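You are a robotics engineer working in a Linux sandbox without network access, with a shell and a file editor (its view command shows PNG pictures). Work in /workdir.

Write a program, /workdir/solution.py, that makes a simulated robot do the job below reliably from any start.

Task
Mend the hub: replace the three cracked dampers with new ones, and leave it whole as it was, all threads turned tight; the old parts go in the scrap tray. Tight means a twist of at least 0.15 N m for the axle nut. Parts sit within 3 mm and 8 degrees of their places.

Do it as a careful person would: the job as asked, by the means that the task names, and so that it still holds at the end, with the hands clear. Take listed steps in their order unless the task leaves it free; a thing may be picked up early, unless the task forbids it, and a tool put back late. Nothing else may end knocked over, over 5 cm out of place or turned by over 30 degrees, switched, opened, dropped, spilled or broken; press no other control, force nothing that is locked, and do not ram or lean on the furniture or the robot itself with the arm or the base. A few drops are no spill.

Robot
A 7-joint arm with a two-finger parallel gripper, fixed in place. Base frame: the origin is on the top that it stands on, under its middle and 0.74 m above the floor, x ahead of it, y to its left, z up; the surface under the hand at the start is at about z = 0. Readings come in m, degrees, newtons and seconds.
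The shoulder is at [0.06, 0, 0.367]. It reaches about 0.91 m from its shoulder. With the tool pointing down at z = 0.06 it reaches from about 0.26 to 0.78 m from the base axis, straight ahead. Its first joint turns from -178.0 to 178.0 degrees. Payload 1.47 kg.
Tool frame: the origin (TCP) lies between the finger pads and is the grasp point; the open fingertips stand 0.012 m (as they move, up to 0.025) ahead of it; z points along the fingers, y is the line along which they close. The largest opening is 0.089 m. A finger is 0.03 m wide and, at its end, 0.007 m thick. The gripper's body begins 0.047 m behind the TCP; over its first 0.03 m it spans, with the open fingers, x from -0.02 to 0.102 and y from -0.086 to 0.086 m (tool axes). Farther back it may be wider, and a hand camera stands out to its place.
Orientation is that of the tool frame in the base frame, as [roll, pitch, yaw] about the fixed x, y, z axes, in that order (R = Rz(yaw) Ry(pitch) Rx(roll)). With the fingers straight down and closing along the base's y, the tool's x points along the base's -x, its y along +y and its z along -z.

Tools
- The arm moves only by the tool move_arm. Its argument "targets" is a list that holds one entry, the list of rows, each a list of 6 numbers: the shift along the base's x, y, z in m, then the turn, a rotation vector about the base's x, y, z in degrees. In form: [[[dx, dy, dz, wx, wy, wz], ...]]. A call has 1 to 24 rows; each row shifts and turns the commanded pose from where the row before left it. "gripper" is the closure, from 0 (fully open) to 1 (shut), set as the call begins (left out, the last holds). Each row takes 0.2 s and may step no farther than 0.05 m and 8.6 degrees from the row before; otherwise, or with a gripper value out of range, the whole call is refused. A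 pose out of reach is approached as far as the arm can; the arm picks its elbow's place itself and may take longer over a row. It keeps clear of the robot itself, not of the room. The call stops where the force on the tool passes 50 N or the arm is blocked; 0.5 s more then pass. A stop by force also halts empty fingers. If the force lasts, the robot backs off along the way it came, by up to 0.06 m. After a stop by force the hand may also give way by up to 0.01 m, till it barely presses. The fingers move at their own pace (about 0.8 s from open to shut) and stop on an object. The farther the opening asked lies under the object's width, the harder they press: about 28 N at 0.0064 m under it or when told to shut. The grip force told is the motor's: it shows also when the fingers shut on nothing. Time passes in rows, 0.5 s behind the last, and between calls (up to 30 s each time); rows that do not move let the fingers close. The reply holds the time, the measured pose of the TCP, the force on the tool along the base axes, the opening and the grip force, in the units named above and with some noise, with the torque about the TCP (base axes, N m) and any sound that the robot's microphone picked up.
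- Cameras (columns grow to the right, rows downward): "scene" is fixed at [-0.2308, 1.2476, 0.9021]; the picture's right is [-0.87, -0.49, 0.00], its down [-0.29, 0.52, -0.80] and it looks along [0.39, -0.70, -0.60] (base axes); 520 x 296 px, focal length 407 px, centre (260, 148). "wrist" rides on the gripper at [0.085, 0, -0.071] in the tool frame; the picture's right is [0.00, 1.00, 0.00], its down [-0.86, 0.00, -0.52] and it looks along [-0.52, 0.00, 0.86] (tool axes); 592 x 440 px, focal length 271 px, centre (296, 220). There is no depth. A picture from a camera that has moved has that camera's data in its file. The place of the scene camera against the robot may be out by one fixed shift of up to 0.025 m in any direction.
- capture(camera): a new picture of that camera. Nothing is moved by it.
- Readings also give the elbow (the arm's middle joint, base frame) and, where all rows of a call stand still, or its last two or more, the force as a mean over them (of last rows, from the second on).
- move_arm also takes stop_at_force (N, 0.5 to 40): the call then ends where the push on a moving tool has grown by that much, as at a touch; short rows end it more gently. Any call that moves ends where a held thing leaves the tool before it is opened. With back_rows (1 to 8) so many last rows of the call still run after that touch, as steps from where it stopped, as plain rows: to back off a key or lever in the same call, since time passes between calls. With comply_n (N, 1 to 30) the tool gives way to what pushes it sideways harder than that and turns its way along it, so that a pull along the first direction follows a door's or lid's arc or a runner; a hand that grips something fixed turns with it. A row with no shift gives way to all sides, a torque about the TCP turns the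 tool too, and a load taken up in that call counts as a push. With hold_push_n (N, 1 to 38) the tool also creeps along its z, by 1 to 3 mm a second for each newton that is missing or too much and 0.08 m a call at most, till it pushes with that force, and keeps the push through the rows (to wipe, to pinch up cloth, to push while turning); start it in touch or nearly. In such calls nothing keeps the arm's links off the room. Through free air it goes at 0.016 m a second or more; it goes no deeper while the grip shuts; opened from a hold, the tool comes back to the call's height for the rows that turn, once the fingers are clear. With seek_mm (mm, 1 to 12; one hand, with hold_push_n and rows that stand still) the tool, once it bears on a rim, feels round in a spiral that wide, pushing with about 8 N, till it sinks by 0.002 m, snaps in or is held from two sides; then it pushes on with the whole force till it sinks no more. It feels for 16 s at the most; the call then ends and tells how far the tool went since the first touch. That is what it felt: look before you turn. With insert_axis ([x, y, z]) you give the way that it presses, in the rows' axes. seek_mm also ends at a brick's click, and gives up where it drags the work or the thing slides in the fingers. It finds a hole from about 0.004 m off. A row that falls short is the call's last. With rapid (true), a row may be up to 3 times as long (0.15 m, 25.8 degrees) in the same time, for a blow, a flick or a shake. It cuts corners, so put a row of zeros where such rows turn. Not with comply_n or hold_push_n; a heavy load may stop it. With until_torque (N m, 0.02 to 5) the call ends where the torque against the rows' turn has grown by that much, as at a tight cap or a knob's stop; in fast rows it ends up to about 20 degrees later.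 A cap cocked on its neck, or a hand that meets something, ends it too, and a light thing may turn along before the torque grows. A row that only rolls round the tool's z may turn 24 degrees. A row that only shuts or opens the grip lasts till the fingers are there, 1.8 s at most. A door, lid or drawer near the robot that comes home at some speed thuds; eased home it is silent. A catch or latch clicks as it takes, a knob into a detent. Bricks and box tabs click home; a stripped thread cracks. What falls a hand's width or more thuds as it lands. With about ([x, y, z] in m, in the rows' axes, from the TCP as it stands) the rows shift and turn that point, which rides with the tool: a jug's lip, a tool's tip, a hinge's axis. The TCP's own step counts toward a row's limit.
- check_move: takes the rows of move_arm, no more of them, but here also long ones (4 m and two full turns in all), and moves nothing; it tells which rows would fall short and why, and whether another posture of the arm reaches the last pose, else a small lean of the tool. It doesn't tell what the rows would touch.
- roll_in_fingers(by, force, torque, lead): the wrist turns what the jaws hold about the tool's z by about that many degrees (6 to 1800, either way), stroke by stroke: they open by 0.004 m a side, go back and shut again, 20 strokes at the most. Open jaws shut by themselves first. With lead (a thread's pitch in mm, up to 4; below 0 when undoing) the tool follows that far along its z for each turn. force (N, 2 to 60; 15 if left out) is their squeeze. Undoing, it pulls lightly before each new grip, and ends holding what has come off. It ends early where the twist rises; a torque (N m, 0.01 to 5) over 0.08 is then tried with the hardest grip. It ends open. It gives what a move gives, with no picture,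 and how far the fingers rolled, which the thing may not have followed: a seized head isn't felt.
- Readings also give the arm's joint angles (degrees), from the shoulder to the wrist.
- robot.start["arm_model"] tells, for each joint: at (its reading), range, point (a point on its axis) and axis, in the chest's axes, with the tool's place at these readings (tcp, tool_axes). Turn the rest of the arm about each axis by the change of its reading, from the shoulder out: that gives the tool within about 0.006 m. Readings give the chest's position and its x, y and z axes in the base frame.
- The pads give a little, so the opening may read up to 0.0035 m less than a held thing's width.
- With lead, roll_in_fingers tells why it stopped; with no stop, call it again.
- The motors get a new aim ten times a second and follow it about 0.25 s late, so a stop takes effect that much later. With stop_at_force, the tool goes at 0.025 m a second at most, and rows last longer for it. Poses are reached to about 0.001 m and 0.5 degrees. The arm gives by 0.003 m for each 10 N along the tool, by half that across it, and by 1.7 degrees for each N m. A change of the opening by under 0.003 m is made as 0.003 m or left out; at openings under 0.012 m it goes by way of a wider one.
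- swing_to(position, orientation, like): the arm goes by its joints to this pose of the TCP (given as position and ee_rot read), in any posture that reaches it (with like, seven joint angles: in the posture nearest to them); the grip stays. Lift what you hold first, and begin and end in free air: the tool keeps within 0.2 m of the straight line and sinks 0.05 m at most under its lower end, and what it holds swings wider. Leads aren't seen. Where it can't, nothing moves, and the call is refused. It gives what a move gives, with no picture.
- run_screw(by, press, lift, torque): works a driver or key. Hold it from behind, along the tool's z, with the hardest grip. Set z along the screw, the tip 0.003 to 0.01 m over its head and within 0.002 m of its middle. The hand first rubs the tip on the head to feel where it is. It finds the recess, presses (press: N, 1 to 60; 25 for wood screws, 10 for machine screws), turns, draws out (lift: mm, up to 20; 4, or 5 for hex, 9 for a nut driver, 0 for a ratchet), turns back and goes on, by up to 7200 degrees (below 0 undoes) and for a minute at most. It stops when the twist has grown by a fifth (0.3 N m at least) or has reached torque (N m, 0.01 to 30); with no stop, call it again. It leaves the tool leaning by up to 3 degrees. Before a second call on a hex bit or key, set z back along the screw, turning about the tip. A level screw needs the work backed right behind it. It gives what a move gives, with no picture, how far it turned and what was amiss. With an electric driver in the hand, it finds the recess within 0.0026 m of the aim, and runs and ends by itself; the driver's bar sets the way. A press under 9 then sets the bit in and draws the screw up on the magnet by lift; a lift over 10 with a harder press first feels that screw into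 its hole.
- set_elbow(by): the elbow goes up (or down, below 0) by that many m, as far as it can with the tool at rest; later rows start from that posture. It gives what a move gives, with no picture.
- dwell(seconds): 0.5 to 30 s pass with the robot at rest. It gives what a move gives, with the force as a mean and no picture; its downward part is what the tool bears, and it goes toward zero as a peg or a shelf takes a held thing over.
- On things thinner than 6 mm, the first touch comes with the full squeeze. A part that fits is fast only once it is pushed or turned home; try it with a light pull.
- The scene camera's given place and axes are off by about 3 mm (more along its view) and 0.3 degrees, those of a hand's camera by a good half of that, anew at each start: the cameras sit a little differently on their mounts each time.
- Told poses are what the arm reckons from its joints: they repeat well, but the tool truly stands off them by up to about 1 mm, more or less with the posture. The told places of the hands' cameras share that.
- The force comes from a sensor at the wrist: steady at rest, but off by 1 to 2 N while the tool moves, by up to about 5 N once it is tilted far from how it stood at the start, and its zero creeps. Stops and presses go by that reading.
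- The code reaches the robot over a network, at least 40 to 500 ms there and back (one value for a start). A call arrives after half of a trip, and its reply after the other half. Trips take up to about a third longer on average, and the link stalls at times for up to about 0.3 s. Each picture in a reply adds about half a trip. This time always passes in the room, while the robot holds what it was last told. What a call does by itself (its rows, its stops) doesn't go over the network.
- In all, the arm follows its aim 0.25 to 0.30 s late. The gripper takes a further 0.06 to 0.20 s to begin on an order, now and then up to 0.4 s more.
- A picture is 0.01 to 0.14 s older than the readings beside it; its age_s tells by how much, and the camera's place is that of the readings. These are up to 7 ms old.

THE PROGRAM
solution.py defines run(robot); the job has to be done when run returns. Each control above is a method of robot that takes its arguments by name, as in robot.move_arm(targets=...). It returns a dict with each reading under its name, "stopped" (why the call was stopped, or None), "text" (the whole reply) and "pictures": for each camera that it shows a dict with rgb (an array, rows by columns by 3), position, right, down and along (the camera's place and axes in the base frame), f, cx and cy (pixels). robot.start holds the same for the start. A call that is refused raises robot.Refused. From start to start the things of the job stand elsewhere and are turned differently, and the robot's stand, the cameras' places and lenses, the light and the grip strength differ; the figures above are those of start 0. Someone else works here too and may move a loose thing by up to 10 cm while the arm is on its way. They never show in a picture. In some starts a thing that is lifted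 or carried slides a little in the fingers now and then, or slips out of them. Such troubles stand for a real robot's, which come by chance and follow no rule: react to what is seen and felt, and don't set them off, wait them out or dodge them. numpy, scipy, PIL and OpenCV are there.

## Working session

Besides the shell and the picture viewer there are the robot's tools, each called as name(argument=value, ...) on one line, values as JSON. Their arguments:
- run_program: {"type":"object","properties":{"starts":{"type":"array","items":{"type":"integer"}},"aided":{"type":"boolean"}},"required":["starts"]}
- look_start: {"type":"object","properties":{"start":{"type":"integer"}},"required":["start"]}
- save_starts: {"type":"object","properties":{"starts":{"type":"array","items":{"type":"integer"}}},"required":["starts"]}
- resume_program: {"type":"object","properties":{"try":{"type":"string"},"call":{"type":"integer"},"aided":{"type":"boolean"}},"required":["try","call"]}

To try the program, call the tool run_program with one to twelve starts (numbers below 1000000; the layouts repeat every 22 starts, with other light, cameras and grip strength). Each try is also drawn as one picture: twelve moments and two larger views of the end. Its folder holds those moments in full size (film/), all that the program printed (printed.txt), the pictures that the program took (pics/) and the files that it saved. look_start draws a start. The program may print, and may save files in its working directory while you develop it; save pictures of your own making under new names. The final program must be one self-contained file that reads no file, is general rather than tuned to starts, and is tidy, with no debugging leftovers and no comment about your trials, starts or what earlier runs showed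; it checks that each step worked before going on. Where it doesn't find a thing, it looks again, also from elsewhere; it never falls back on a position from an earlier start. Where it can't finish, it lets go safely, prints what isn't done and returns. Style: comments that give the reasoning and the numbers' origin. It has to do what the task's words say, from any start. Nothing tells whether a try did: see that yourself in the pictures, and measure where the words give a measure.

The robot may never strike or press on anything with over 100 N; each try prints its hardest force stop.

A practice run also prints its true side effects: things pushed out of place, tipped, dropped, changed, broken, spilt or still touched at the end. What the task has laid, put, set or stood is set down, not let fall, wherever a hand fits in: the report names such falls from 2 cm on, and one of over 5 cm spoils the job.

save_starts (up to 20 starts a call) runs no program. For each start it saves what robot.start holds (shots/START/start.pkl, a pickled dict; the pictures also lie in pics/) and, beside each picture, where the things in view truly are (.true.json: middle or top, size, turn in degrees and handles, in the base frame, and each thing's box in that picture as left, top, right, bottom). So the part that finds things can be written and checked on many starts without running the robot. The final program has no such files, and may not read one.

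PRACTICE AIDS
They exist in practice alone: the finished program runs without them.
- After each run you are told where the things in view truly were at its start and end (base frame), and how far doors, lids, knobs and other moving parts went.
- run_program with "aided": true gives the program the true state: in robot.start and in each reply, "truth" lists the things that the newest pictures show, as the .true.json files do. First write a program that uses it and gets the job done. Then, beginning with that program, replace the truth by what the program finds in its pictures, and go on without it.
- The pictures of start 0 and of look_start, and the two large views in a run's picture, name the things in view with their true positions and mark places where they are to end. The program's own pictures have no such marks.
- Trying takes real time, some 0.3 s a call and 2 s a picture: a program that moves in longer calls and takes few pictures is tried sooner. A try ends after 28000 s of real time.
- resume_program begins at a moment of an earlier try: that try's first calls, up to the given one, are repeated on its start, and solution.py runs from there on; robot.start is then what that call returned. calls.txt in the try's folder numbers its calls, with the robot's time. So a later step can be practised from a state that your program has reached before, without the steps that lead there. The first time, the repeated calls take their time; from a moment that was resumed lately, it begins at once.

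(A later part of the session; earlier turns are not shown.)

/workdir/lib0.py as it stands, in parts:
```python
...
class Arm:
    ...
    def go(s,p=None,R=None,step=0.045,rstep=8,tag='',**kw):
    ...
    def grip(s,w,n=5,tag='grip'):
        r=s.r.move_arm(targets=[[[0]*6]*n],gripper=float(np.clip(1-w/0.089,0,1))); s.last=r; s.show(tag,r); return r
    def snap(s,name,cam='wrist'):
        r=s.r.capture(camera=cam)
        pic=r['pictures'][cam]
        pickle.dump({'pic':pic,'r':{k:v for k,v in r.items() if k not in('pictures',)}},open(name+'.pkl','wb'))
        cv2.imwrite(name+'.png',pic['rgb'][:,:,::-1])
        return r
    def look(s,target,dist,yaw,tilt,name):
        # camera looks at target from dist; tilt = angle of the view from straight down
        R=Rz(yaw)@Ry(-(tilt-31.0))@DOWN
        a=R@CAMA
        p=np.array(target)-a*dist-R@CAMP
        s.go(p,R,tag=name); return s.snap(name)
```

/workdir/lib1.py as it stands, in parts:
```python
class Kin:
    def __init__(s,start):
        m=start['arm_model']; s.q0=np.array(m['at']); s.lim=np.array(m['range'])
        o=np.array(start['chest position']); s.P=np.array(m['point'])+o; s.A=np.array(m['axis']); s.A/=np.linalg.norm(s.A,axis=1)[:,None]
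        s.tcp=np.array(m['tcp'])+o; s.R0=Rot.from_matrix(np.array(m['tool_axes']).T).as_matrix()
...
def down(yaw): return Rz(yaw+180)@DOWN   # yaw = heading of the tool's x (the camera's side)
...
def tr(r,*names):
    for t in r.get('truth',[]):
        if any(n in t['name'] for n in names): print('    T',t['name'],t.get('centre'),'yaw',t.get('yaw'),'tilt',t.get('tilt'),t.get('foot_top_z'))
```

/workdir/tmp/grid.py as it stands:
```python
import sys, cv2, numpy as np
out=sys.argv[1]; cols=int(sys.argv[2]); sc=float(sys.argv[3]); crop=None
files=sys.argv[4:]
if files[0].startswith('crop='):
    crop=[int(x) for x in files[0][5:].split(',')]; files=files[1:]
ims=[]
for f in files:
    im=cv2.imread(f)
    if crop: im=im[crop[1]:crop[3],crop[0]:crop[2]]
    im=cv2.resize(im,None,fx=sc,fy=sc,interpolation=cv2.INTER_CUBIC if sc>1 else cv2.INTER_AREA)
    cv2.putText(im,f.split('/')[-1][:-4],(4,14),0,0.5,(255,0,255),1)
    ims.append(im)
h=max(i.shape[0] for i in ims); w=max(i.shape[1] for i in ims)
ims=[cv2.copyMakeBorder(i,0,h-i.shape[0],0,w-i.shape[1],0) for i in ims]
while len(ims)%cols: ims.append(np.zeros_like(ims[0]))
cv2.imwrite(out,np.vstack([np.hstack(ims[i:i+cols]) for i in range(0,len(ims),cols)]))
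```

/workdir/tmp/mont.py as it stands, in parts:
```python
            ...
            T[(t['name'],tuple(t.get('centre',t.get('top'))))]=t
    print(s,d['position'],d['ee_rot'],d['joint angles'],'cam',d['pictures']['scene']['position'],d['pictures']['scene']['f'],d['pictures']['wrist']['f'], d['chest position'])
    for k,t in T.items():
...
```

```bash
cd /workdir; cat $(ls -d runs/*/ | tail -1)printed.txt | grep -v '^>>  |' | sed 's/| ee_rot[^|]*//; s/position/p/; s/joint angles/q/; s/grip_width/w/; s/finger_force/ff/' | cut -c1-230 | head -60
```

```text
>> swing [ 52.   9.   0. 119.   0.  52. 118.] 0.0000 | t: 5.9 | p: [0.3624, 0.3859, 0.2497] | force: [-0.3, -0.3, 0.0] | moment: [0.07, -0.05, 0.01] | w: 0.0888 | ff: 0.2 | q: [55.2, 9.0, -3.5, 119.3, 1.0, 51.7, 117.1]
>> grip | t: 8.6 | p: [0.3625, 0.3858, 0.2497] | force: [-0.2, 0.0, 0.0] | mean force: [-0.12, -0.06, -0.09] | moment: [0.01, -0.03, 0.01] | w: 0.034 | ff: 0.1 | q: [55.2, 9.0, -3.5, 119.4, 1.0, 51.7, 117.1]
>> grip | t: 11.3 | p: [0.3623, 0.3861, 0.1424] | force: [2.2, 1.3, 0.0] | mean force: [0.91, 0.33, 0.05] | moment: [0.05, -0.04, 0.0] | w: 0.0192 | ff: 28.3 | q: [51.2, 20.5, 0.7, 124.1, -0.5, 35.3, 118.3]
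>> first | t: 13.5 | p: [0.3621, 0.3859, 0.1424] | force: [0.9, -0.5, 0.6] | moment: [0.02, 0.02, 0.0] | w: 0.0192 | ff: 27.6 | q: [47.1, 20.5, 4.9, 124.1, -2.8, 35.3, 96.0]
>> undo | t: 16.1 | p: [0.3631, 0.3855, 0.1431] | force: [2.8, -1.4, 0.0] | moment: [-0.01, -0.05, -0.02] | w: 0.0192 | ff: 28.2 | q: [9.7, 27.8, 43.0, 122.6, -29.7, 40.0, -101.4]
>> grip | t: 17.4 | p: [0.3617, 0.3859, 0.143] | force: [0.0, -0.2, 0.0] | mean force: [0.85, -0.77, -0.32] | moment: [0.03, 0.0, -0.01] | w: 0.0324 | ff: 0.2 | q: [9.9, 27.7, 43.0, 122.7, -29.7, 40.0, -101.3]
>> return | t: 20.1 | p: [0.3623, 0.3854, 0.1432] | force: [0.0, -0.3, -0.1] | moment: [0.03, -0.01, 0.0] | w: 0.0324 | ff: 0.1 | q: [51.4, 20.3, 0.5, 124.2, 0.0, 35.2, 117.9]
>> grip | t: 21.5 | p: [0.3622, 0.3861, 0.1431] | force: [0.3, 0.4, 0.2] | mean force: [-0.04, 0.06, -0.02] | moment: [0.04, -0.09, 0.0] | w: 0.0188 | ff: 27.5 | q: [51.3, 20.3, 0.6, 124.2, -0.1, 35.2, 117.8]
>> undo | t: 24.2 | p: [0.363, 0.3856, 0.1441] | force: [2.9, -1.2, -0.7] | moment: [0.0, -0.03, -0.02] | w: 0.0188 | ff: 27.8 | q: [10.3, 27.5, 42.5, 122.6, -29.3, 40.2, -101.5]
>> grip | t: 25.4 | p: [0.3614, 0.3862, 0.1444] | force: [0.3, -0.2, 0.0] | mean force: [0.72, -0.33, -0.32] | moment: [0.04, 0.03, 0.01] | w: 0.0324 | ff: 0.1 | q: [10.4, 27.4, 42.5, 122.7, -29.3, 40.1, -101.4]
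>> return | t: 28.1 | p: [0.3617, 0.3863, 0.1443] | force: [-0.4, -0.1, -0.1] | moment: [0.03, -0.05, 0.01] | w: 0.0324 | ff: 0.1 | q: [51.5, 20.3, 0.5, 123.9, 0.1, 35.8, 117.9]
>> grip | t: 29.6 | p: [0.3621, 0.3865, 0.1442] | force: [1.7, 1.0, 0.1] | mean force: [0.96, 0.41, 0.11] | moment: [0.0, -0.03, 0.0] | w: 0.0188 | ff: 28.4 | q: [51.4, 20.4, 0.5, 123.8, 0.0, 35.8, 117.8]
>> undo | t: 32.6 | p: [0.3636, 0.3856, 0.1451] | force: [3.0, -1.1, -1.2] | moment: [-0.08, -0.11, -0.02] | w: 0.0188 | ff: 27.6 | q: [10.3, 27.3, 42.4, 122.6, -28.9, 40.1, -102.1]
>> grip | t: 34.0 | p: [0.3618, 0.386, 0.1449] | force: [-0.3, -0.2, -0.1] | mean force: [0.88, -0.43, -0.23] | moment: [0.04, -0.05, 0.0] | w: 0.0324 | ff: 0.1 | q: [10.6, 27.1, 42.3, 122.8, -28.8, 39.9, -101.5]
>> return | t: 36.7 | p: [0.3615, 0.3862, 0.1451] | force: [0.2, -0.5, 0.2] | moment: [0.08, 0.03, 0.01] | w: 0.0324 | ff: 0.0 | q: [51.6, 20.2, 0.4, 123.9, 0.0, 36.0, 118.3]
>> grip | t: 38.1 | p: [0.3621, 0.3865, 0.1453] | force: [1.9, 0.9, 0.4] | mean force: [0.87, 0.24, 0.13] | moment: [0.05, 0.01, 0.01] | w: 0.0188 | ff: 28.3 | q: [51.5, 20.2, 0.4, 123.8, 0.0, 35.9, 118.2]
>> undo | t: 40.9 | p: [0.3635, 0.3857, 0.1463] | force: [3.2, -0.6, -0.5] | moment: [0.05, -0.11, -0.01] | w: 0.0188 | ff: 28.2 | q: [10.6, 27.0, 42.1, 122.5, -28.5, 40.3, -102.2]
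>> grip | t: 42.0 | p: [0.3616, 0.3862, 0.1465] | force: [-0.1, 0.3, 0.5] | mean force: [0.75, -0.26, 0.04] | moment: [-0.04, -0.03, -0.01] | w: 0.0324 | ff: 0.1 | q: [10.8, 26.9, 42.2, 122.7, -28.4, 40.2, -102.1]
>> return | t: 44.8 | p: [0.3625, 0.3863, 0.1465] | force: [0.0, -0.7, 0.2] | moment: [0.11, 0.0, 0.01] | w: 0.0324 | ff: 0.1 | q: [51.6, 20.1, 0.3, 123.8, 0.0, 36.0, 118.2]
>> grip | t: 46.1 | p: [0.3621, 0.3864, 0.1465] | force: [0.4, 0.2, 0.6] | mean force: [0.31, 0.02, 0.36] | moment: [0.06, -0.08, 0.01] | w: 0.0192 | ff: 27.3 | q: [51.6, 20.0, 0.4, 123.9, -0.1, 36.0, 118.1]
>> undo | t: 48.9 | p: [0.3634, 0.3855, 0.1473] | force: [2.5, -1.0, -0.9] | moment: [0.06, -0.16, -0.02] | w: 0.0188 | ff: 27.8 | q: [10.8, 26.8, 42.0, 122.5, -28.2, 40.4, -102.5]
>> grip | t: 50.0 | p: [0.3623, 0.3859, 0.1475] | force: [0.4, -0.2, 0.2] | mean force: [0.71, -0.34, -0.07] | moment: [0.04, 0.05, 0.0] | w: 0.0324 | ff: 0.0 | q: [10.5, 26.7, 42.2, 122.8, -27.7, 39.9, -102.5]
>> return | t: 52.8 | p: [0.3616, 0.3855, 0.1466] | force: [0.4, -0.4, 0.1] | moment: [0.06, 0.07, 0.0] | w: 0.0324 | ff: 0.0 | q: [51.8, 19.9, 0.2, 124.0, -0.5, 36.0, 118.6]
>> grip | t: 54.1 | p: [0.3623, 0.3861, 0.147] | force: [1.9, 0.7, 0.2] | mean force: [0.98, 0.41, 0.2] | moment: [0.06, 0.01, -0.01] | w: 0.0192 | ff: 28.7 | q: [51.8, 19.9, 0.2, 123.9, -0.6, 36.0, 118.5]
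>> undo | t: 56.9 | p: [0.3628, 0.3856, 0.1479] | force: [3.7, -0.8, -1.3] | moment: [-0.05, 0.11, -0.02] | w: 0.0188 | ff: 27.9 | q: [10.7, 26.6, 42.1, 122.7, -27.9, 40.2, -102.7]
>> grip | t: 58.3 | p: [0.3614, 0.3861, 0.1476] | force: [0.1, -0.1, 0.2] | mean force: [1.21, -0.41, -0.2] | moment: [0.02, 0.02, 0.0] | w: 0.0324 | ff: 0.2 | q: [10.9, 26.5, 42.0, 122.8, -27.8, 40.1, -102.1]
>> return | t: 61.1 | p: [0.3615, 0.3857, 0.1479] | force: [0.0, -0.1, 0.0] | moment: [0.02, 0.0, 0.01] | w: 0.0324 | ff: 0.1 | q: [51.6, 19.7, 0.5, 123.9, -0.6, 36.4, 118.6]
>> grip | t: 62.5 | p: [0.362, 0.3865, 0.1481] | force: [1.8, 1.2, 0.1] | mean force: [1.0, 0.46, 0.07] | moment: [0.06, -0.07, 0.0] | w: 0.0188 | ff: 28.1 | q: [51.6, 19.8, 0.5, 123.8, -0.7, 36.3, 118.7]
>> undo | t: 65.2 | p: [0.3636, 0.3856, 0.1491] | force: [3.8, -2.2, -0.7] | moment: [0.02, 0.06, -0.01] | w: 0.0188 | ff: 27.8 | q: [10.9, 26.4, 41.9, 122.7, -27.7, 40.3, -102.4]
>> grip | t: 66.4 | p: [0.3616, 0.3863, 0.1492] | force: [-0.1, -0.2, 0.2] | mean force: [1.02, -0.79, -0.01] | moment: [0.04, -0.02, 0.0] | w: 0.0324 | ff: 0.0 | q: [11.0, 26.6, 42.0, 122.4, -27.4, 40.9, -102.6]
>> return | t: 69.1 | p: [0.3616, 0.386, 0.1491] | force: [0.1, -0.1, 0.1] | moment: [0.02, 0.02, 0.0] | w: 0.0324 | ff: 0.0 | q: [51.5, 19.7, 0.5, 123.8, -0.5, 36.6, 118.7]
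>> grip | t: 70.7 | p: [0.362, 0.3865, 0.1492] | force: [2.4, 0.6, 0.3] | mean force: [1.17, 0.15, 0.32] | moment: [0.11, -0.02, 0.0] | w: 0.0188 | ff: 27.8 | q: [51.5, 19.7, 0.6, 123.8, -0.7, 36.5, 118.7]
>> undo | t: 73.4 | p: [0.3636, 0.3857, 0.1499] | force: [2.9, -1.0, -1.1] | moment: [-0.01, 0.04, -0.02] | w: 0.0188 | ff: 28.2 | q: [10.8, 26.3, 42.0, 122.6, -27.5, 40.6, -102.9]
>> grip | t: 74.8 | p: [0.3616, 0.3862, 0.1505] | force: [0.3, 0.0, 0.3] | mean force: [0.78, -0.42, -0.09] | moment: [0.02, 0.04, 0.0] | w: 0.0324 | ff: 0.1 | q: [11.0, 26.1, 42.0, 122.7, -27.4, 40.5, -102.4]
>> return | t: 77.5 | p: [0.3623, 0.3861, 0.1505] | force: [0.3, -0.3, -0.2] | moment: [0.04, 0.04, 0.01] | w: 0.0324 | ff: 0.0 | q: [50.9, 19.6, 0.9, 123.7, -0.1, 36.7, 118.1]
>> grip | t: 78.9 | p: [0.3622, 0.3865, 0.1503] | force: [0.5, 0.3, -0.2] | mean force: [0.36, 0.02, -0.05] | moment: [0.04, -0.03, -0.01] | w: 0.0188 | ff: 28.7 | q: [50.9, 19.6, 1.0, 123.7, -0.2, 36.7, 118.0]
>> undo | t: 81.7 | p: [0.3634, 0.3856, 0.1511] | force: [2.7, -2.9, 0.1] | moment: [0.16, -0.07, -0.01] | w: 0.0188 | ff: 28.2 | q: [11.0, 26.0, 41.9, 122.6, -27.3, 40.6, -102.9]
>> pull | t: 82.6 | p: [0.3634, 0.3856, 0.1511] | force: [3.6, 0.3, -4.3] | moment: [0.13, -0.07, -0.01] | w: 0.0188 | ff: 28.2 | q: [10.9, 26.1, 41.9, 122.6, -27.2, 40.6, -103.1]
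    T axle nut [0.362, 0.386, 0.128] yaw -66.0 tilt 0 [0.121, 0.134]
>> back | t: 83.9 | p: [0.3634, 0.3856, 0.1511] | force: [2.1, -2.2, 0.2] | moment: [0.16, -0.05, -0.01] | w: 0.0188 | ff: 28.3 | q: [10.9, 26.1, 41.9, 122.5, -27.2, 40.7, -103.0]
>> grip | t: 85.1 | p: [0.3623, 0.386, 0.1513] | force: [0.2, -0.2, 0.0] | mean force: [0.53, -0.59, -0.22] | moment: [0.04, 0.02, 0.0] | w: 0.0324 | ff: 0.1 | q: [11.1, 26.0, 41.9, 122.7, -27.2, 40.6, -102.9]
>> return | t: 87.8 | p: [0.3625, 0.3857, 0.1515] | force: [-0.1, -0.1, 0.1] | moment: [0.01, -0.01, -0.01] | w: 0.0324 | ff: 0.0 | q: [50.9, 19.4, 1.0, 123.8, -0.2, 36.9, 118.1]
>> grip | t: 89.2 | p: [0.3626, 0.386, 0.1515] | force: [1.3, 0.9, 0.0] | mean force: [0.72, 0.29, -0.11] | moment: [0.0, -0.02, 0.0] | w: 0.0188 | ff: 27.8 | q: [50.9, 19.4, 1.0, 123.8, -0.3, 36.8, 117.9]
>> undo | t: 92.0 | p: [0.3626, 0.3858, 0.1527] | force: [2.6, -1.9, 0.0] | moment: [-0.01, -0.05, 0.01] | w: 0.0188 | ff: 27.6 | q: [10.9, 25.8, 42.0, 122.7, -26.8, 40.7, -103.4]
>> pull | t: 93.0 | p: [0.3623, 0.3857, 0.1543] | force: [2.0, -1.1, -0.7] | moment: [-0.03, -0.05, 0.01] | w: 0.0188 | ff: 28.4 | q: [10.7, 25.6, 42.3, 122.6, -26.4, 41.1, -103.7]
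    T axle nut [0.362, 0.387, 0.131] yaw 174.0 tilt 0 [0.125, 0.138]
>> lift | t: 94.8 | p: [0.3613, 0.3859, 0.1739] | force: [0.4, 0.0, -0.4] | moment: [0.02, 0.05, 0.0] | w: 0.0188 | ff: 28.1 | q: [9.2, 23.1, 44.3, 122.3, -23.5, 43.4, -105.3]
>> put | t: 103.0 | p: [0.1997, 0.42, 0.0302] | force: [0.0, -0.3, 0.4] | moment: [0.06, 0.02, 0.01] | w: 0.0188 | ff: 28.5 | q: [42.2, 36.5, 24.4, 129.7, -42.3, 21.4, 2.7] | stopped in row 7: the force on the tool changed by as m
>> grip | t: 105.1 | p: [0.1997, 0.42, 0.0302] | force: [0.4, -0.3, 0.0] | mean force: [0.13, -0.31, 0.08] | moment: [0.06, 0.05, 0.01] | w: 0.0404 | ff: 0.1 | q: [42.2, 36.5, 24.4, 129.7, -42.4, 21.4, 2.7]
    T rear sprocket [0.362, 0.386, 0.077] yaw 24.0 tilt 0 [0.056, 0.098]
    T axle nut [0.2, 0.422, 0.007] yaw 100.0 tilt 0 [0.0, 0.013]
>> grip | t: 113.6 | p: [0.3616, 0.3861, 0.1258] | force: [0.8, -0.1, 0.3] | mean force: [0.57, -0.18, 0.13] | moment: [0.03, -0.03, 0.0] | w: 0.0216 | ff: 27.7 | q: [18.3, 27.3, 33.7, 123.3, -25.4, 36.0, -30.0]
>> lift | t: 115.5 | p: [0.3616, 0.3858, 0.1695] | force: [0.2, -0.4, -0.5] | moment: [0.06, 0.04, -0.01] | w: 0.0216 | ff: 28.1 | q: [15.1, 21.5, 37.8, 123.0, -19.7, 41.3, -34.0]
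    T spacer collar [0.362, 0.386, 0.15] yaw -67.0 tilt 0 [0.142, 0.158]
>> put | t: 123.0 | p: [0.1409, 0.4206, 0.0282] | force: [0.3, 0.1, 0.3] | moment: [0.01, 0.04, 0.0] | w: 0.0216 | ff: 28.0 | q: [48.1, 35.9, 25.1, 132.0, -44.4, 20.5, 11.1] | stopped in row 7: the force on the tool changed by as 
>> grip | t: 125.9 | p: [0.1397, 0.4201, 0.028] | force: [0.2, -0.1, -0.1] | mean force: [0.46, 0.09, 0.02] | moment: [0.03, 0.04, 0.0] | w: 0.0396 | ff: 0.1 | q: [48.2, 35.8, 25.1, 132.2, -44.5, 20.4, 11.3]
    T rear sprocket [0.362, 0.386, 0.077] yaw 24.0 tilt 0 [0.056, 0.098]
    T spacer collar [0.141, 0.421, 0.008] yaw -67.0 tilt 0 [0.0, 0.016]
    T axle nut [0.2, 0.422, 0.007] yaw 100.0 tilt 0 [0.0, 0.013]
>> grip | t: 130.9 | p: [0.1393, 0.4192, 0.1998] | force: [0.5, 0.1, -0.2] | mean force: [0.54, -0.01, -0.14] | moment: [0.0, 0.09, 0.01] | w: 0.0596 | ff: 0.0 | q: [24.8, 5.8, 54.5, 136.0, -6.8, 40.9, -16.1]
```

```bash
cd /workdir; cat > tmp/p.sh <<'E'
#!/bin/bash
# compact view of a run's printed.txt
R=${1:-$(ls -d /workdir/runs/*/ | tail -1)}
grep -v '^>>  |' $R/printed.txt | sed 's/| ee_rot[^|]*//; s/position/p/; s/| joint angles[^|]*//; s/grip_width/w/; s/finger_force/ff/; s/mean force/mf/; s/the force on the tool changed by as much.*/TOUCH/' | cut -c1-220
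E
chmod +x tmp/p.sh; tmp/p.sh | sed -n 61,72p; R=runs/008_start0; python3 tmp/grid.py tmp/b.png 2 2.2 crop=130,80,460,350 $R/in_a.png $R/in_b.png $R/in_c.png $R/in_d.png;  python3 tmp/grid.py tmp/a.png 3 1 $R/nut_up.png $R/sp_at.png $R/sp_up.png $R/sk_at.png $R/sk_up.png $R/put2.png
```

```text
>> grip | t: 138.4 | p: [0.362, 0.3855, 0.1081] | force: [2.7, 1.1, -0.2] | mf: [1.99, 0.82, 0.03] | moment: [0.02, 0.11, -0.01] | w: 0.0412 | ff: 27.9 
>> lift | t: 139.8 | p: [0.362, 0.3851, 0.1101] | force: [3.1, 3.3, -7.0] | moment: [0.11, -0.09, 0.01] | w: 0.0412 | ff: 27.6 
>> lift | t: 141.2 | p: [0.362, 0.385, 0.1211] | force: [3.9, 2.7, -8.1] | moment: [0.06, -0.03, 0.0] | w: 0.0412 | ff: 26.9 
>> lift | t: 143.7 | p: [0.3607, 0.3846, 0.1999] | force: [0.1, 0.1, -6.7] | moment: [-0.02, 0.02, 0.01] | w: 0.0412 | ff: 27.1 
    T rear sprocket [0.361, 0.386, 0.169] yaw 23.0 tilt 0 [0.147, 0.19]
>> dwell | t: 145.2 | p: [0.3611, 0.385, 0.2001] | force: [0.2, 0.2, -6.5] | mf: [0.23, 0.1, -6.4] | moment: [-0.03, 0.04, 0.0] | w: 0.0412 | ff: 27.9 
>> put | t: 151.8 | p: [0.0898, 0.5494, 0.0528] | force: [0.6, -0.2, -5.1] | moment: [0.03, 0.08, 0.01] | w: 0.0412 | ff: 27.2 | stopped in row 8: TOUCH
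>> grip | t: 154.0 | p: [0.0897, 0.5494, 0.0527] | force: [0.3, 0.2, -0.3] | mf: [0.41, -0.07, -0.9] | moment: [-0.01, 0.04, 0.01] | w: 0.06 | ff: 0.1 
    T rear sprocket [0.089, 0.551, 0.021] yaw 22.0 tilt 0 [0.0, 0.042]
    T spacer collar [0.141, 0.421, 0.008] yaw -67.0 tilt 0 [0.0, 0.016]
    T axle nut [0.2, 0.422, 0.007] yaw 100.0 tilt 0 [0.0, 0.013]
>> grip | t: 159.1 | p: [0.0897, 0.5496, 0.1999] | force: [0.6, -0.1, -0.3] | mf: [0.55, 0.04, -0.35] | moment: [0.04, 0.09, 0.0] | w: 0.0888 | ff: 0.0 
```

View /workdir/tmp/b.png

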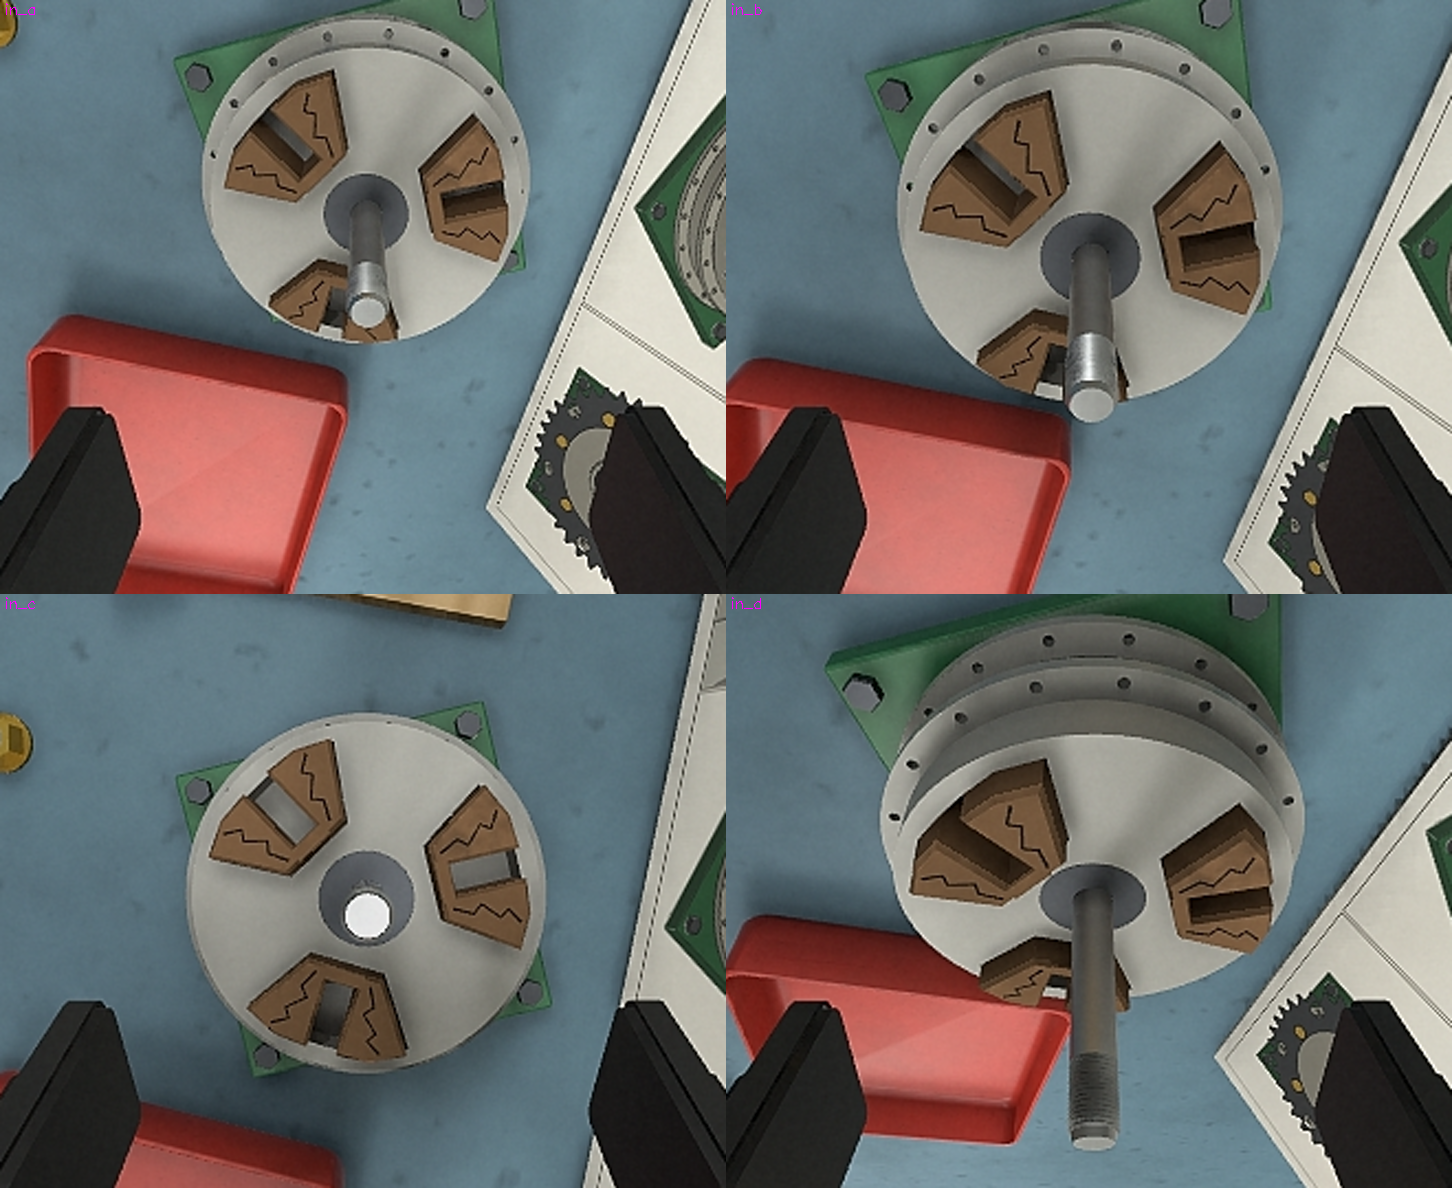

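View /workdir/tmp/a.png

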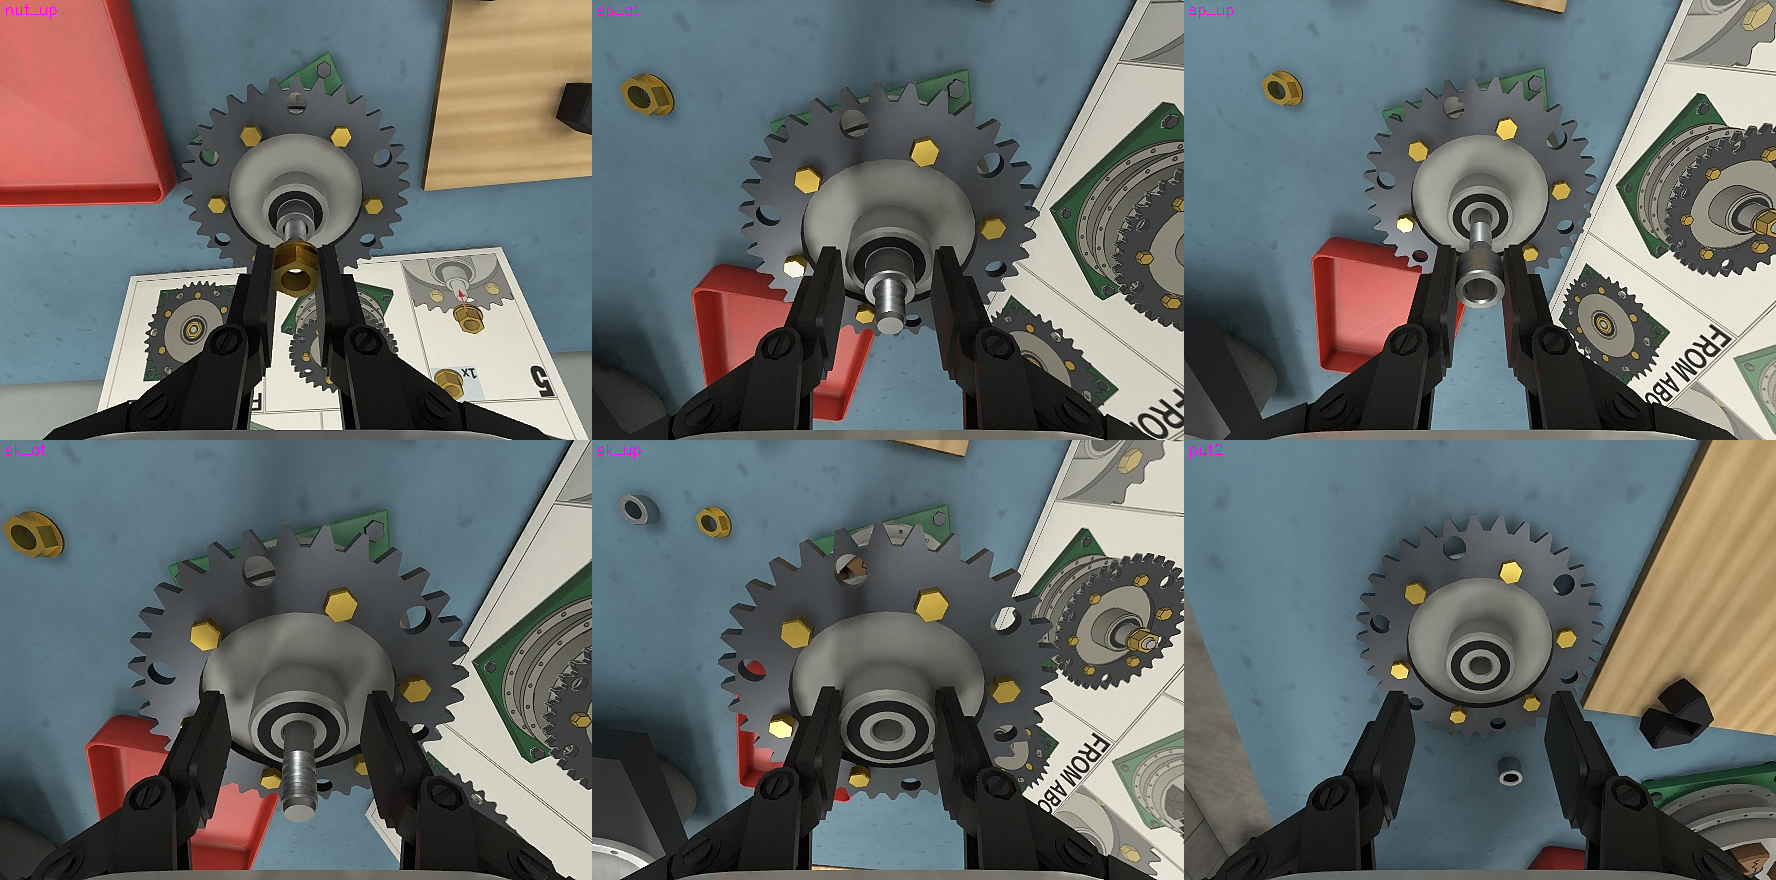

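```bash
cd /workdir; cat > tmp/v.py <<'E'
import numpy as np, cv2, pickle, json
def load(f):
    if f.endswith('.pkl'): return pickle.load(open(f,'rb'))['pic']
    d=json.load(open(f[:-4]+'.json')); d={k:np.array(v) if isinstance(v,list) else v for k,v in d.items()}
    d['rgb']=cv2.imread(f)[:,:,::-1].copy(); return d
def proj(c,P):
    d=np.asarray(P)-c['position']; z=d@c['along']
    return np.stack([c['cx']+c['f']*(d@c['right'])/z, c['cy']+c['f']*(d@c['down'])/z],-1)
def rect(c,ctr,yaw,half,res,grid=0.005):
    n=int(round(half/res)); g=np.arange(-n,n+1)*res
    X,Y=np.meshgrid(g,-g); cs,sn=np.cos(np.radians(yaw)),np.sin(np.radians(yaw))
    P=np.stack([ctr[0]+cs*X-sn*Y,ctr[1]+sn*X+cs*Y,np.full_like(X,ctr[2])],-1)
    uv=proj(c,P).astype('f4')-0.5
    im=cv2.remap(c['rgb'],uv[...,0],uv[...,1],cv2.INTER_CUBIC)[:,:,::-1].copy()
    if grid:
        for k in range(-int(half/grid),int(half/grid)+1):
            for l in range(-int(half/grid),int(half/grid)+1):
                cv2.circle(im,(n+int(round(k*grid/res)),n+int(round(l*grid/res))),2 if k%2==0 and l%2==0 else 1,(0,255,0) if k and l else (0,0,255),-1)
    return im
E
python3 - <<'E'
import sys; sys.path.insert(0,'tmp')
from v import *
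c=load('runs/008_start0/in_c.pkl')
cv2.imwrite('tmp/a.png',rect(c,[0.362,0.386,0.070],24,0.07,0.000125))
E
cat > main0.py <<'E'
def run(robot):
    a=Arm(robot)
    hub=np.array([0.362,0.386,0.0])
    a.go(hub+[0,0,0.2],down(100))
    for k,yaw in enumerate([144,24]):
        u=np.array([np.cos(np.radians(yaw)),np.sin(np.radians(yaw)),0])
        p=hub+u*0.044
        a.grip(0.068,n=1)
        a.go(p+[0,0,0.17],down(yaw)); a.snap('d%d_above'%k)
        a.go(p+[0,0,0.10]); 
        r=a.go(p+[0,0,0.07],step=0.002,stop_at_force=3,tag='touch'); a.snap('d%d_touch'%k)
        a.go(a.p+[0,0,0.0045])
        a.grip(0.0 if k==0 else 0.05,n=1); a.snap('d%d_grip'%k)
        for i in range(4): a.go(a.p+[0,0,0.004],step=0.002,tag='lift')
        a.go(a.p+[0,0,0.02],step=0.005); tr(a.snap('d%d_up'%k),'cracked')
        a.go(p+[0,0,0.19])
        a.go([0.289-k*0.04,0.2,0.19]); a.go([0.289-k*0.04,0.2,0.06]); a.go([0.289-k*0.04,0.2,0.03],step=0.002,stop_at_force=3,tag='put')
        a.grip(0.068,n=1); a.go([0.289,0.2,0.19]); tr(a.snap('d%d_put'%k),'cracked')
    a.grip(0.089,n=1)
    a.go(hub+[0,0,0.2],down(100))
    a.look(hub+[0,0,0.06],0.2,-80,3,'in_c')
    a.look(hub+[0,0,0.06],0.18,-80,45,'in_d')
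E
cat lib0.py lib1.py main0.py > solution.py
```

```text
(no output)
```

View /workdir/tmp/a.png

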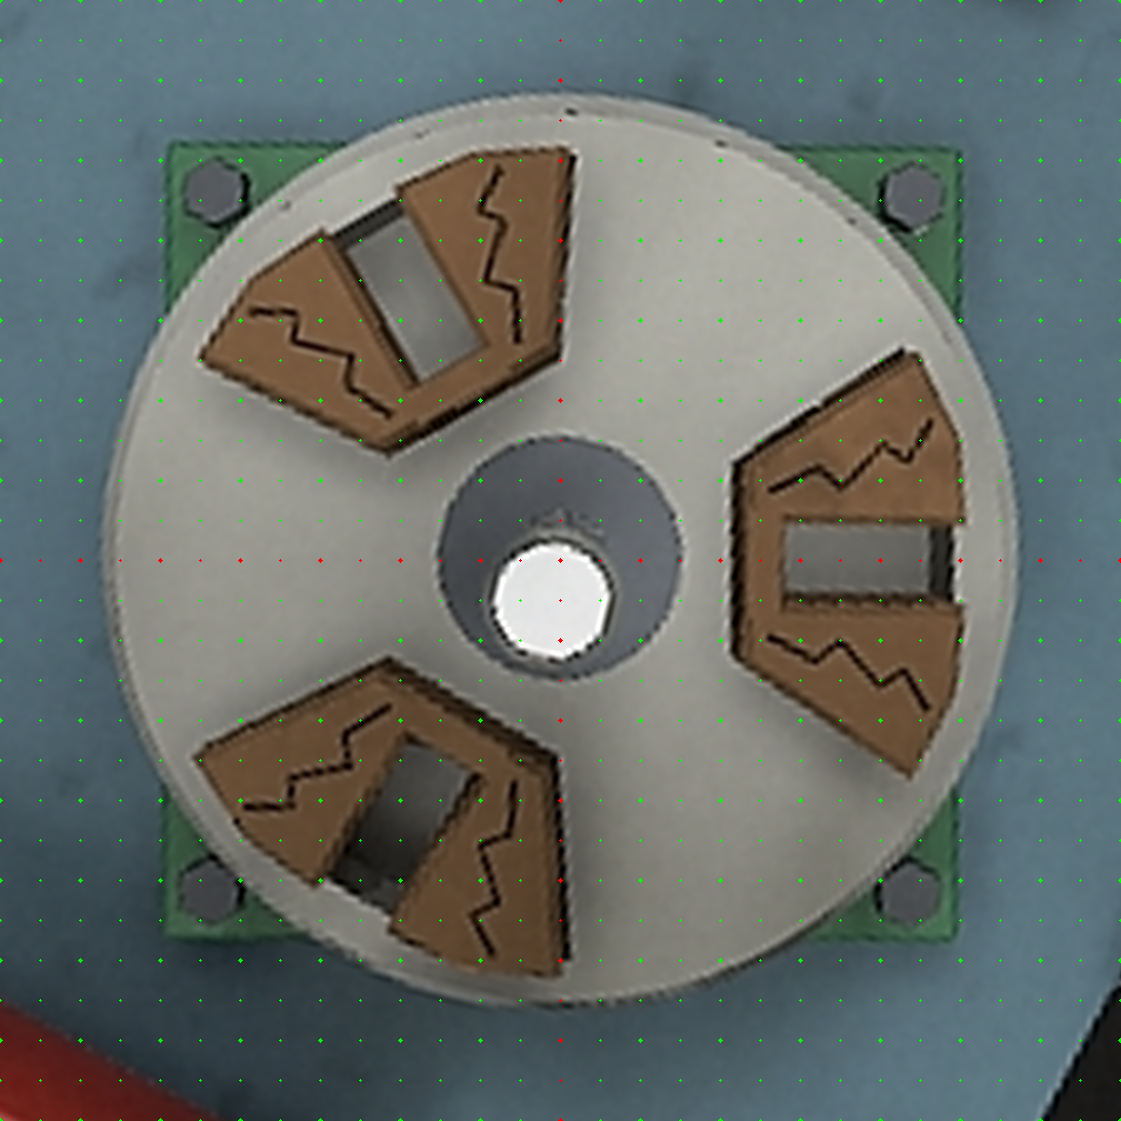

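resume_program(try="runs/008_start0", call=100, aided=true)

```text
start 0: the program ran to its end; ended at 239 s after 51 calls; force stops 0; side effects: none; picture: runs/009_start0/film.png
truly, at the start (base frame, m): rear hub middle [0.362, 0.386, 0.066], turned -66.0 degrees; rear sprocket middle [0.362, 0.386, 0.077], turned 24.0 degrees; new damper middle [0.288, 0.71, 0.021], turned 57.0 degrees; new damper middle [0.337, 0.62, 0.021], turned 149.0 degrees; new damper middle [0.244, 0.52, 0.021], turned 171.0 degrees; axle nut middle [0.362, 0.386, 0.12], turned -66.0 degrees; hub scrap top [0.289, 0.18, 0.004], turned -94.0 degrees; scrap tray middle [0.289, 0.18, 0.018], turned -94.0 degrees
truly, at the end (base frame, m): rear hub middle [0.362, 0.386, 0.066], turned -66.0 degrees; rear sprocket middle [0.089, 0.551, 0.021], turned 22.0 degrees; spacer collar middle [0.141, 0.421, 0.008], turned -67.0 degrees; new damper middle [0.288, 0.71, 0.021], turned 57.0 degrees; new damper middle [0.337, 0.62, 0.021], turned 149.0 degrees; new damper middle [0.244, 0.52, 0.021], turned 171.0 degrees; axle nut middle [0.2, 0.422, 0.007], turned 100.0 degrees; cracked damper middle [0.249, 0.201, 0.016], turned 23.0 degrees; cracked damper middle [0.295, 0.196, 0.016], turned 144.0 degrees; cracked damper middle [0.358, 0.35, 0.058], turned -97.0 degrees; hub scrap top [0.289, 0.18, 0.004], turned -94.0 degrees; leaflet middle [0.575, 0.39, 0.133], turned -90.0 degrees; parts board middle [0.29, 0.615, 0.005], turned -90.0 degrees; scrap tray middle [0.289, 0.18, 0.018], turned -94.0 degrees
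 | moment: [-0.04, 0.04, 0.01] | grip_width: 0.0528 | finger_force: 9.5 | joint angles: [15.0, -29.4, 36.2, 165.2, 25.6, 42.1, 4.2]
>>  | t: 224.8 | position: [0.2493, 0.1998, 0.0601] | ee_rot: [-180.0, -0.2, 23.8] | force: [0.6, 0.3, -0.4] | moment: [-0.04, 0.08, 0.0] | grip_width: 0.0528 | finger_force: 10.2 | joint angles: [13.8, 13.0, 20.5, 163.4, -48.3, 6.2, 58.0]
>> put | t: 226.9 | position: [0.2496, 0.2007, 0.05] | ee_rot: [179.9, -0.3, 23.9] | force: [0.4, -0.5, 0.8] | moment: [-0.04, 0.0, 0.0] | grip_width: 0.0528 | finger_force: 10.4 | joint angles: [21.8, 15.9, 11.7, 161.8, -54.2, 4.1, 63.3] | stopped in row 7: the force on the tool changed by as much as was asked; the commanded pose now lies on the row's line, as far along as the tool got
>> grip | t: 228.3 | position: [0.2496, 0.2007, 0.0499] | ee_rot: [179.9, -0.3, 23.9] | force: [0.3, -0.2, 0.2] | mean force: [0.25, -0.13, 0.18] | moment: [0.02, 0.04, 0.01] | grip_width: 0.068 | finger_force: 0.0 | joint angles: [21.8, 15.9, 11.7, 161.8, -54.2, 4.1, 63.3]
>>  | t: 230.2 | position: [0.2877, 0.1993, 0.1901] | ee_rot: [179.8, 0.1, 23.9] | force: [0.4, -0.3, -0.3] | moment: [0.07, 0.08, -0.01] | grip_width: 0.068 | finger_force: 0.0 | joint angles: [1.5, -24.0, 43.3, 160.0, 25.0, 40.9, -1.1]
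    T cracked damper [0.249, 0.201, 0.016] yaw 23.0 tilt 0 [0.004, 0.028]
    T cracked damper [0.295, 0.196, 0.016] yaw 144.0 tilt 0 [0.004, 0.028]
    T cracked damper [0.358, 0.35, 0.058] yaw -97.0 tilt 0 [0.046, 0.07]
>> grip | t: 231.9 | position: [0.2879, 0.1998, 0.1904] | ee_rot: [179.8, 0.1, 23.9] | force: [0.5, 0.0, -0.3] | mean force: [0.35, -0.08, -0.15] | moment: [0.01, 0.07, 0.0] | grip_width: 0.0888 | finger_force: 0.1 | joint angles: [1.6, -24.0, 43.2, 159.9, 24.9, 41.0, -1.0]
>>  | t: 234.6 | position: [0.3617, 0.3858, 0.2] | ee_rot: [-179.9, 0.3, 100.2] | force: [0.8, -0.1, 0.3] | moment: [0.03, 0.09, 0.01] | grip_width: 0.0888 | finger_force: 0.1 | joint angles: [6.0, 20.4, 48.2, 121.4, -20.9, 47.0, -33.2]
>> in_c | t: 236.2 | position: [0.3666, 0.3555, 0.1577] | ee_rot: [179.7, -27.7, 100.4] | force: [0.5, 0.2, -0.4] | moment: [0.0, 0.07, 0.06] | grip_width: 0.0888 | finger_force: 0.0 | joint angles: [-25.4, 30.2, 64.5, 141.9, -7.8, 12.3, -60.1]
>> in_d | t: 238.4 | position: [0.3587, 0.4123, 0.1395] | ee_rot: [179.9, 14.3, 99.6] | force: [0.7, 0.3, -0.1] | moment: [-0.04, 0.09, -0.04] | grip_width: 0.0888 | finger_force: 0.0 | joint angles: [30.2, 34.2, 31.2, 106.6, -31.2, 58.9, -21.2]
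```

```bash
cd /workdir; tmp/p.sh; R=$(ls -d runs/*/ | tail -1); python3 tmp/grid.py tmp/b.png 3 1.4 crop=90,60,500,400 $R/d0_above.png $R/d0_touch.png $R/d0_up.png $R/d1_up.png $R/in_c.png $R/in_d.png
```

```text
>> grip | t: 171.6 | p: [0.3621, 0.3858, 0.1999] | force: [0.0, 0.2, -0.3] | mf: [0.19, 0.14, -0.36] | moment: [-0.01, 0.01, 0.01] | w: 0.068 | ff: 0.0 
>> touch | t: 178.4 | p: [0.327, 0.4121, 0.0788] | force: [0.3, 0.1, 0.7] | moment: [-0.04, 0.03, 0.02] | w: 0.068 | ff: 0.1 | stopped in row 13: TOUCH
>> grip | t: 181.7 | p: [0.3265, 0.4117, 0.0836] | force: [0.0, 0.3, -0.2] | mf: [0.15, 0.12, 0.0] | moment: [-0.04, 0.0, 0.0] | w: 0.052 | ff: 27.5 
>> lift | t: 183.4 | p: [0.3267, 0.4117, 0.0874] | force: [0.6, 0.0, -0.5] | moment: [0.01, 0.08, 0.0] | w: 0.052 | ff: 27.9 
>> lift | t: 184.8 | p: [0.3268, 0.4117, 0.0909] | force: [0.4, 0.3, -0.5] | moment: [-0.03, 0.06, 0.0] | w: 0.052 | ff: 28.0 
>> lift | t: 186.1 | p: [0.3267, 0.4115, 0.0948] | force: [0.2, 0.4, -0.5] | moment: [-0.04, 0.02, 0.0] | w: 0.052 | ff: 28.1 
>> lift | t: 187.4 | p: [0.3269, 0.4115, 0.0992] | force: [0.5, 0.1, -0.5] | moment: [-0.01, 0.08, 0.0] | w: 0.052 | ff: 27.3 
    T cracked damper [0.396, 0.401, 0.058] yaw 23.0 tilt 0 [0.046, 0.07]
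    T cracked damper [0.332, 0.408, 0.093] yaw 144.0 tilt 0 [0.081, 0.105]
    T cracked damper [0.358, 0.35, 0.058] yaw -97.0 tilt 0 [0.046, 0.07]
>> put | t: 196.8 | p: [0.2885, 0.1994, 0.0417] | force: [0.4, 0.1, 0.5] | moment: [-0.02, 0.05, 0.01] | w: 0.052 | ff: 28.1 | stopped in row 11: TOUCH
>> grip | t: 198.1 | p: [0.2884, 0.1994, 0.0416] | force: [0.3, 0.0, 0.0] | mf: [0.21, 0.1, -0.02] | moment: [-0.01, 0.04, 0.01] | w: 0.0676 | ff: 0.1 
    T cracked damper [0.396, 0.401, 0.058] yaw 23.0 tilt 0 [0.046, 0.07]
    T cracked damper [0.295, 0.196, 0.016] yaw 144.0 tilt 0 [0.004, 0.028]
    T cracked damper [0.358, 0.35, 0.058] yaw -97.0 tilt 0 [0.046, 0.07]
>> grip | t: 201.0 | p: [0.2889, 0.2005, 0.1902] | force: [0.4, 0.1, -0.3] | mf: [0.36, 0.19, -0.29] | moment: [-0.01, 0.07, 0.0] | w: 0.0676 | ff: 0.2 
>> touch | t: 209.6 | p: [0.4023, 0.4029, 0.0788] | force: [0.6, 0.0, 0.3] | moment: [-0.01, 0.08, 0.0] | w: 0.0676 | ff: 0.0 | stopped in row 13: TOUCH
>> grip | t: 212.2 | p: [0.4026, 0.4034, 0.0839] | force: [0.6, 0.2, -0.1] | mf: [0.65, 0.16, -0.03] | moment: [-0.03, 0.07, 0.01] | w: 0.0528 | ff: 10.0 
>> lift | t: 213.9 | p: [0.4024, 0.4031, 0.087] | force: [0.3, 0.0, -0.3] | moment: [0.01, 0.05, 0.0] | w: 0.0528 | ff: 9.1 
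>> lift | t: 215.2 | p: [0.4022, 0.4031, 0.0908] | force: [0.4, 0.1, -0.5] | moment: [0.01, 0.07, 0.01] | w: 0.0528 | ff: 9.0 
>> lift | t: 216.6 | p: [0.4026, 0.4031, 0.095] | force: [0.6, 0.2, -0.7] | moment: [-0.02, 0.08, 0.0] | w: 0.0528 | ff: 9.6 
>> lift | t: 217.9 | p: [0.4028, 0.4031, 0.0993] | force: [0.2, 0.7, -0.3] | moment: [-0.1, 0.03, -0.01] | w: 0.0528 | ff: 9.9 
    T cracked damper [0.396, 0.401, 0.093] yaw 23.0 tilt 0 [0.081, 0.105]
    T cracked damper [0.295, 0.196, 0.016] yaw 144.0 tilt 0 [0.004, 0.028]
    T cracked damper [0.358, 0.35, 0.058] yaw -97.0 tilt 0 [0.046, 0.07]
>> put | t: 226.9 | p: [0.2496, 0.2007, 0.05] | force: [0.4, -0.5, 0.8] | moment: [-0.04, 0.0, 0.0] | w: 0.0528 | ff: 10.4 | stopped in row 7: TOUCH
>> grip | t: 228.3 | p: [0.2496, 0.2007, 0.0499] | force: [0.3, -0.2, 0.2] | mf: [0.25, -0.13, 0.18] | moment: [0.02, 0.04, 0.01] | w: 0.068 | ff: 0.0 
    T cracked damper [0.249, 0.201, 0.016] yaw 23.0 tilt 0 [0.004, 0.028]
    T cracked damper [0.295, 0.196, 0.016] yaw 144.0 tilt 0 [0.004, 0.028]
    T cracked damper [0.358, 0.35, 0.058] yaw -97.0 tilt 0 [0.046, 0.07]
>> grip | t: 231.9 | p: [0.2879, 0.1998, 0.1904] | force: [0.5, 0.0, -0.3] | mf: [0.35, -0.08, -0.15] | moment: [0.01, 0.07, 0.0] | w: 0.0888 | ff: 0.1 
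>> in_c | t: 236.2 | p: [0.3666, 0.3555, 0.1577] | force: [0.5, 0.2, -0.4] | moment: [0.0, 0.07, 0.06] | w: 0.0888 | ff: 0.0 
>> in_d | t: 238.4 | p: [0.3587, 0.4123, 0.1395] | force: [0.7, 0.3, -0.1] | moment: [-0.04, 0.09, -0.04] | w: 0.0888 | ff: 0.0 
```

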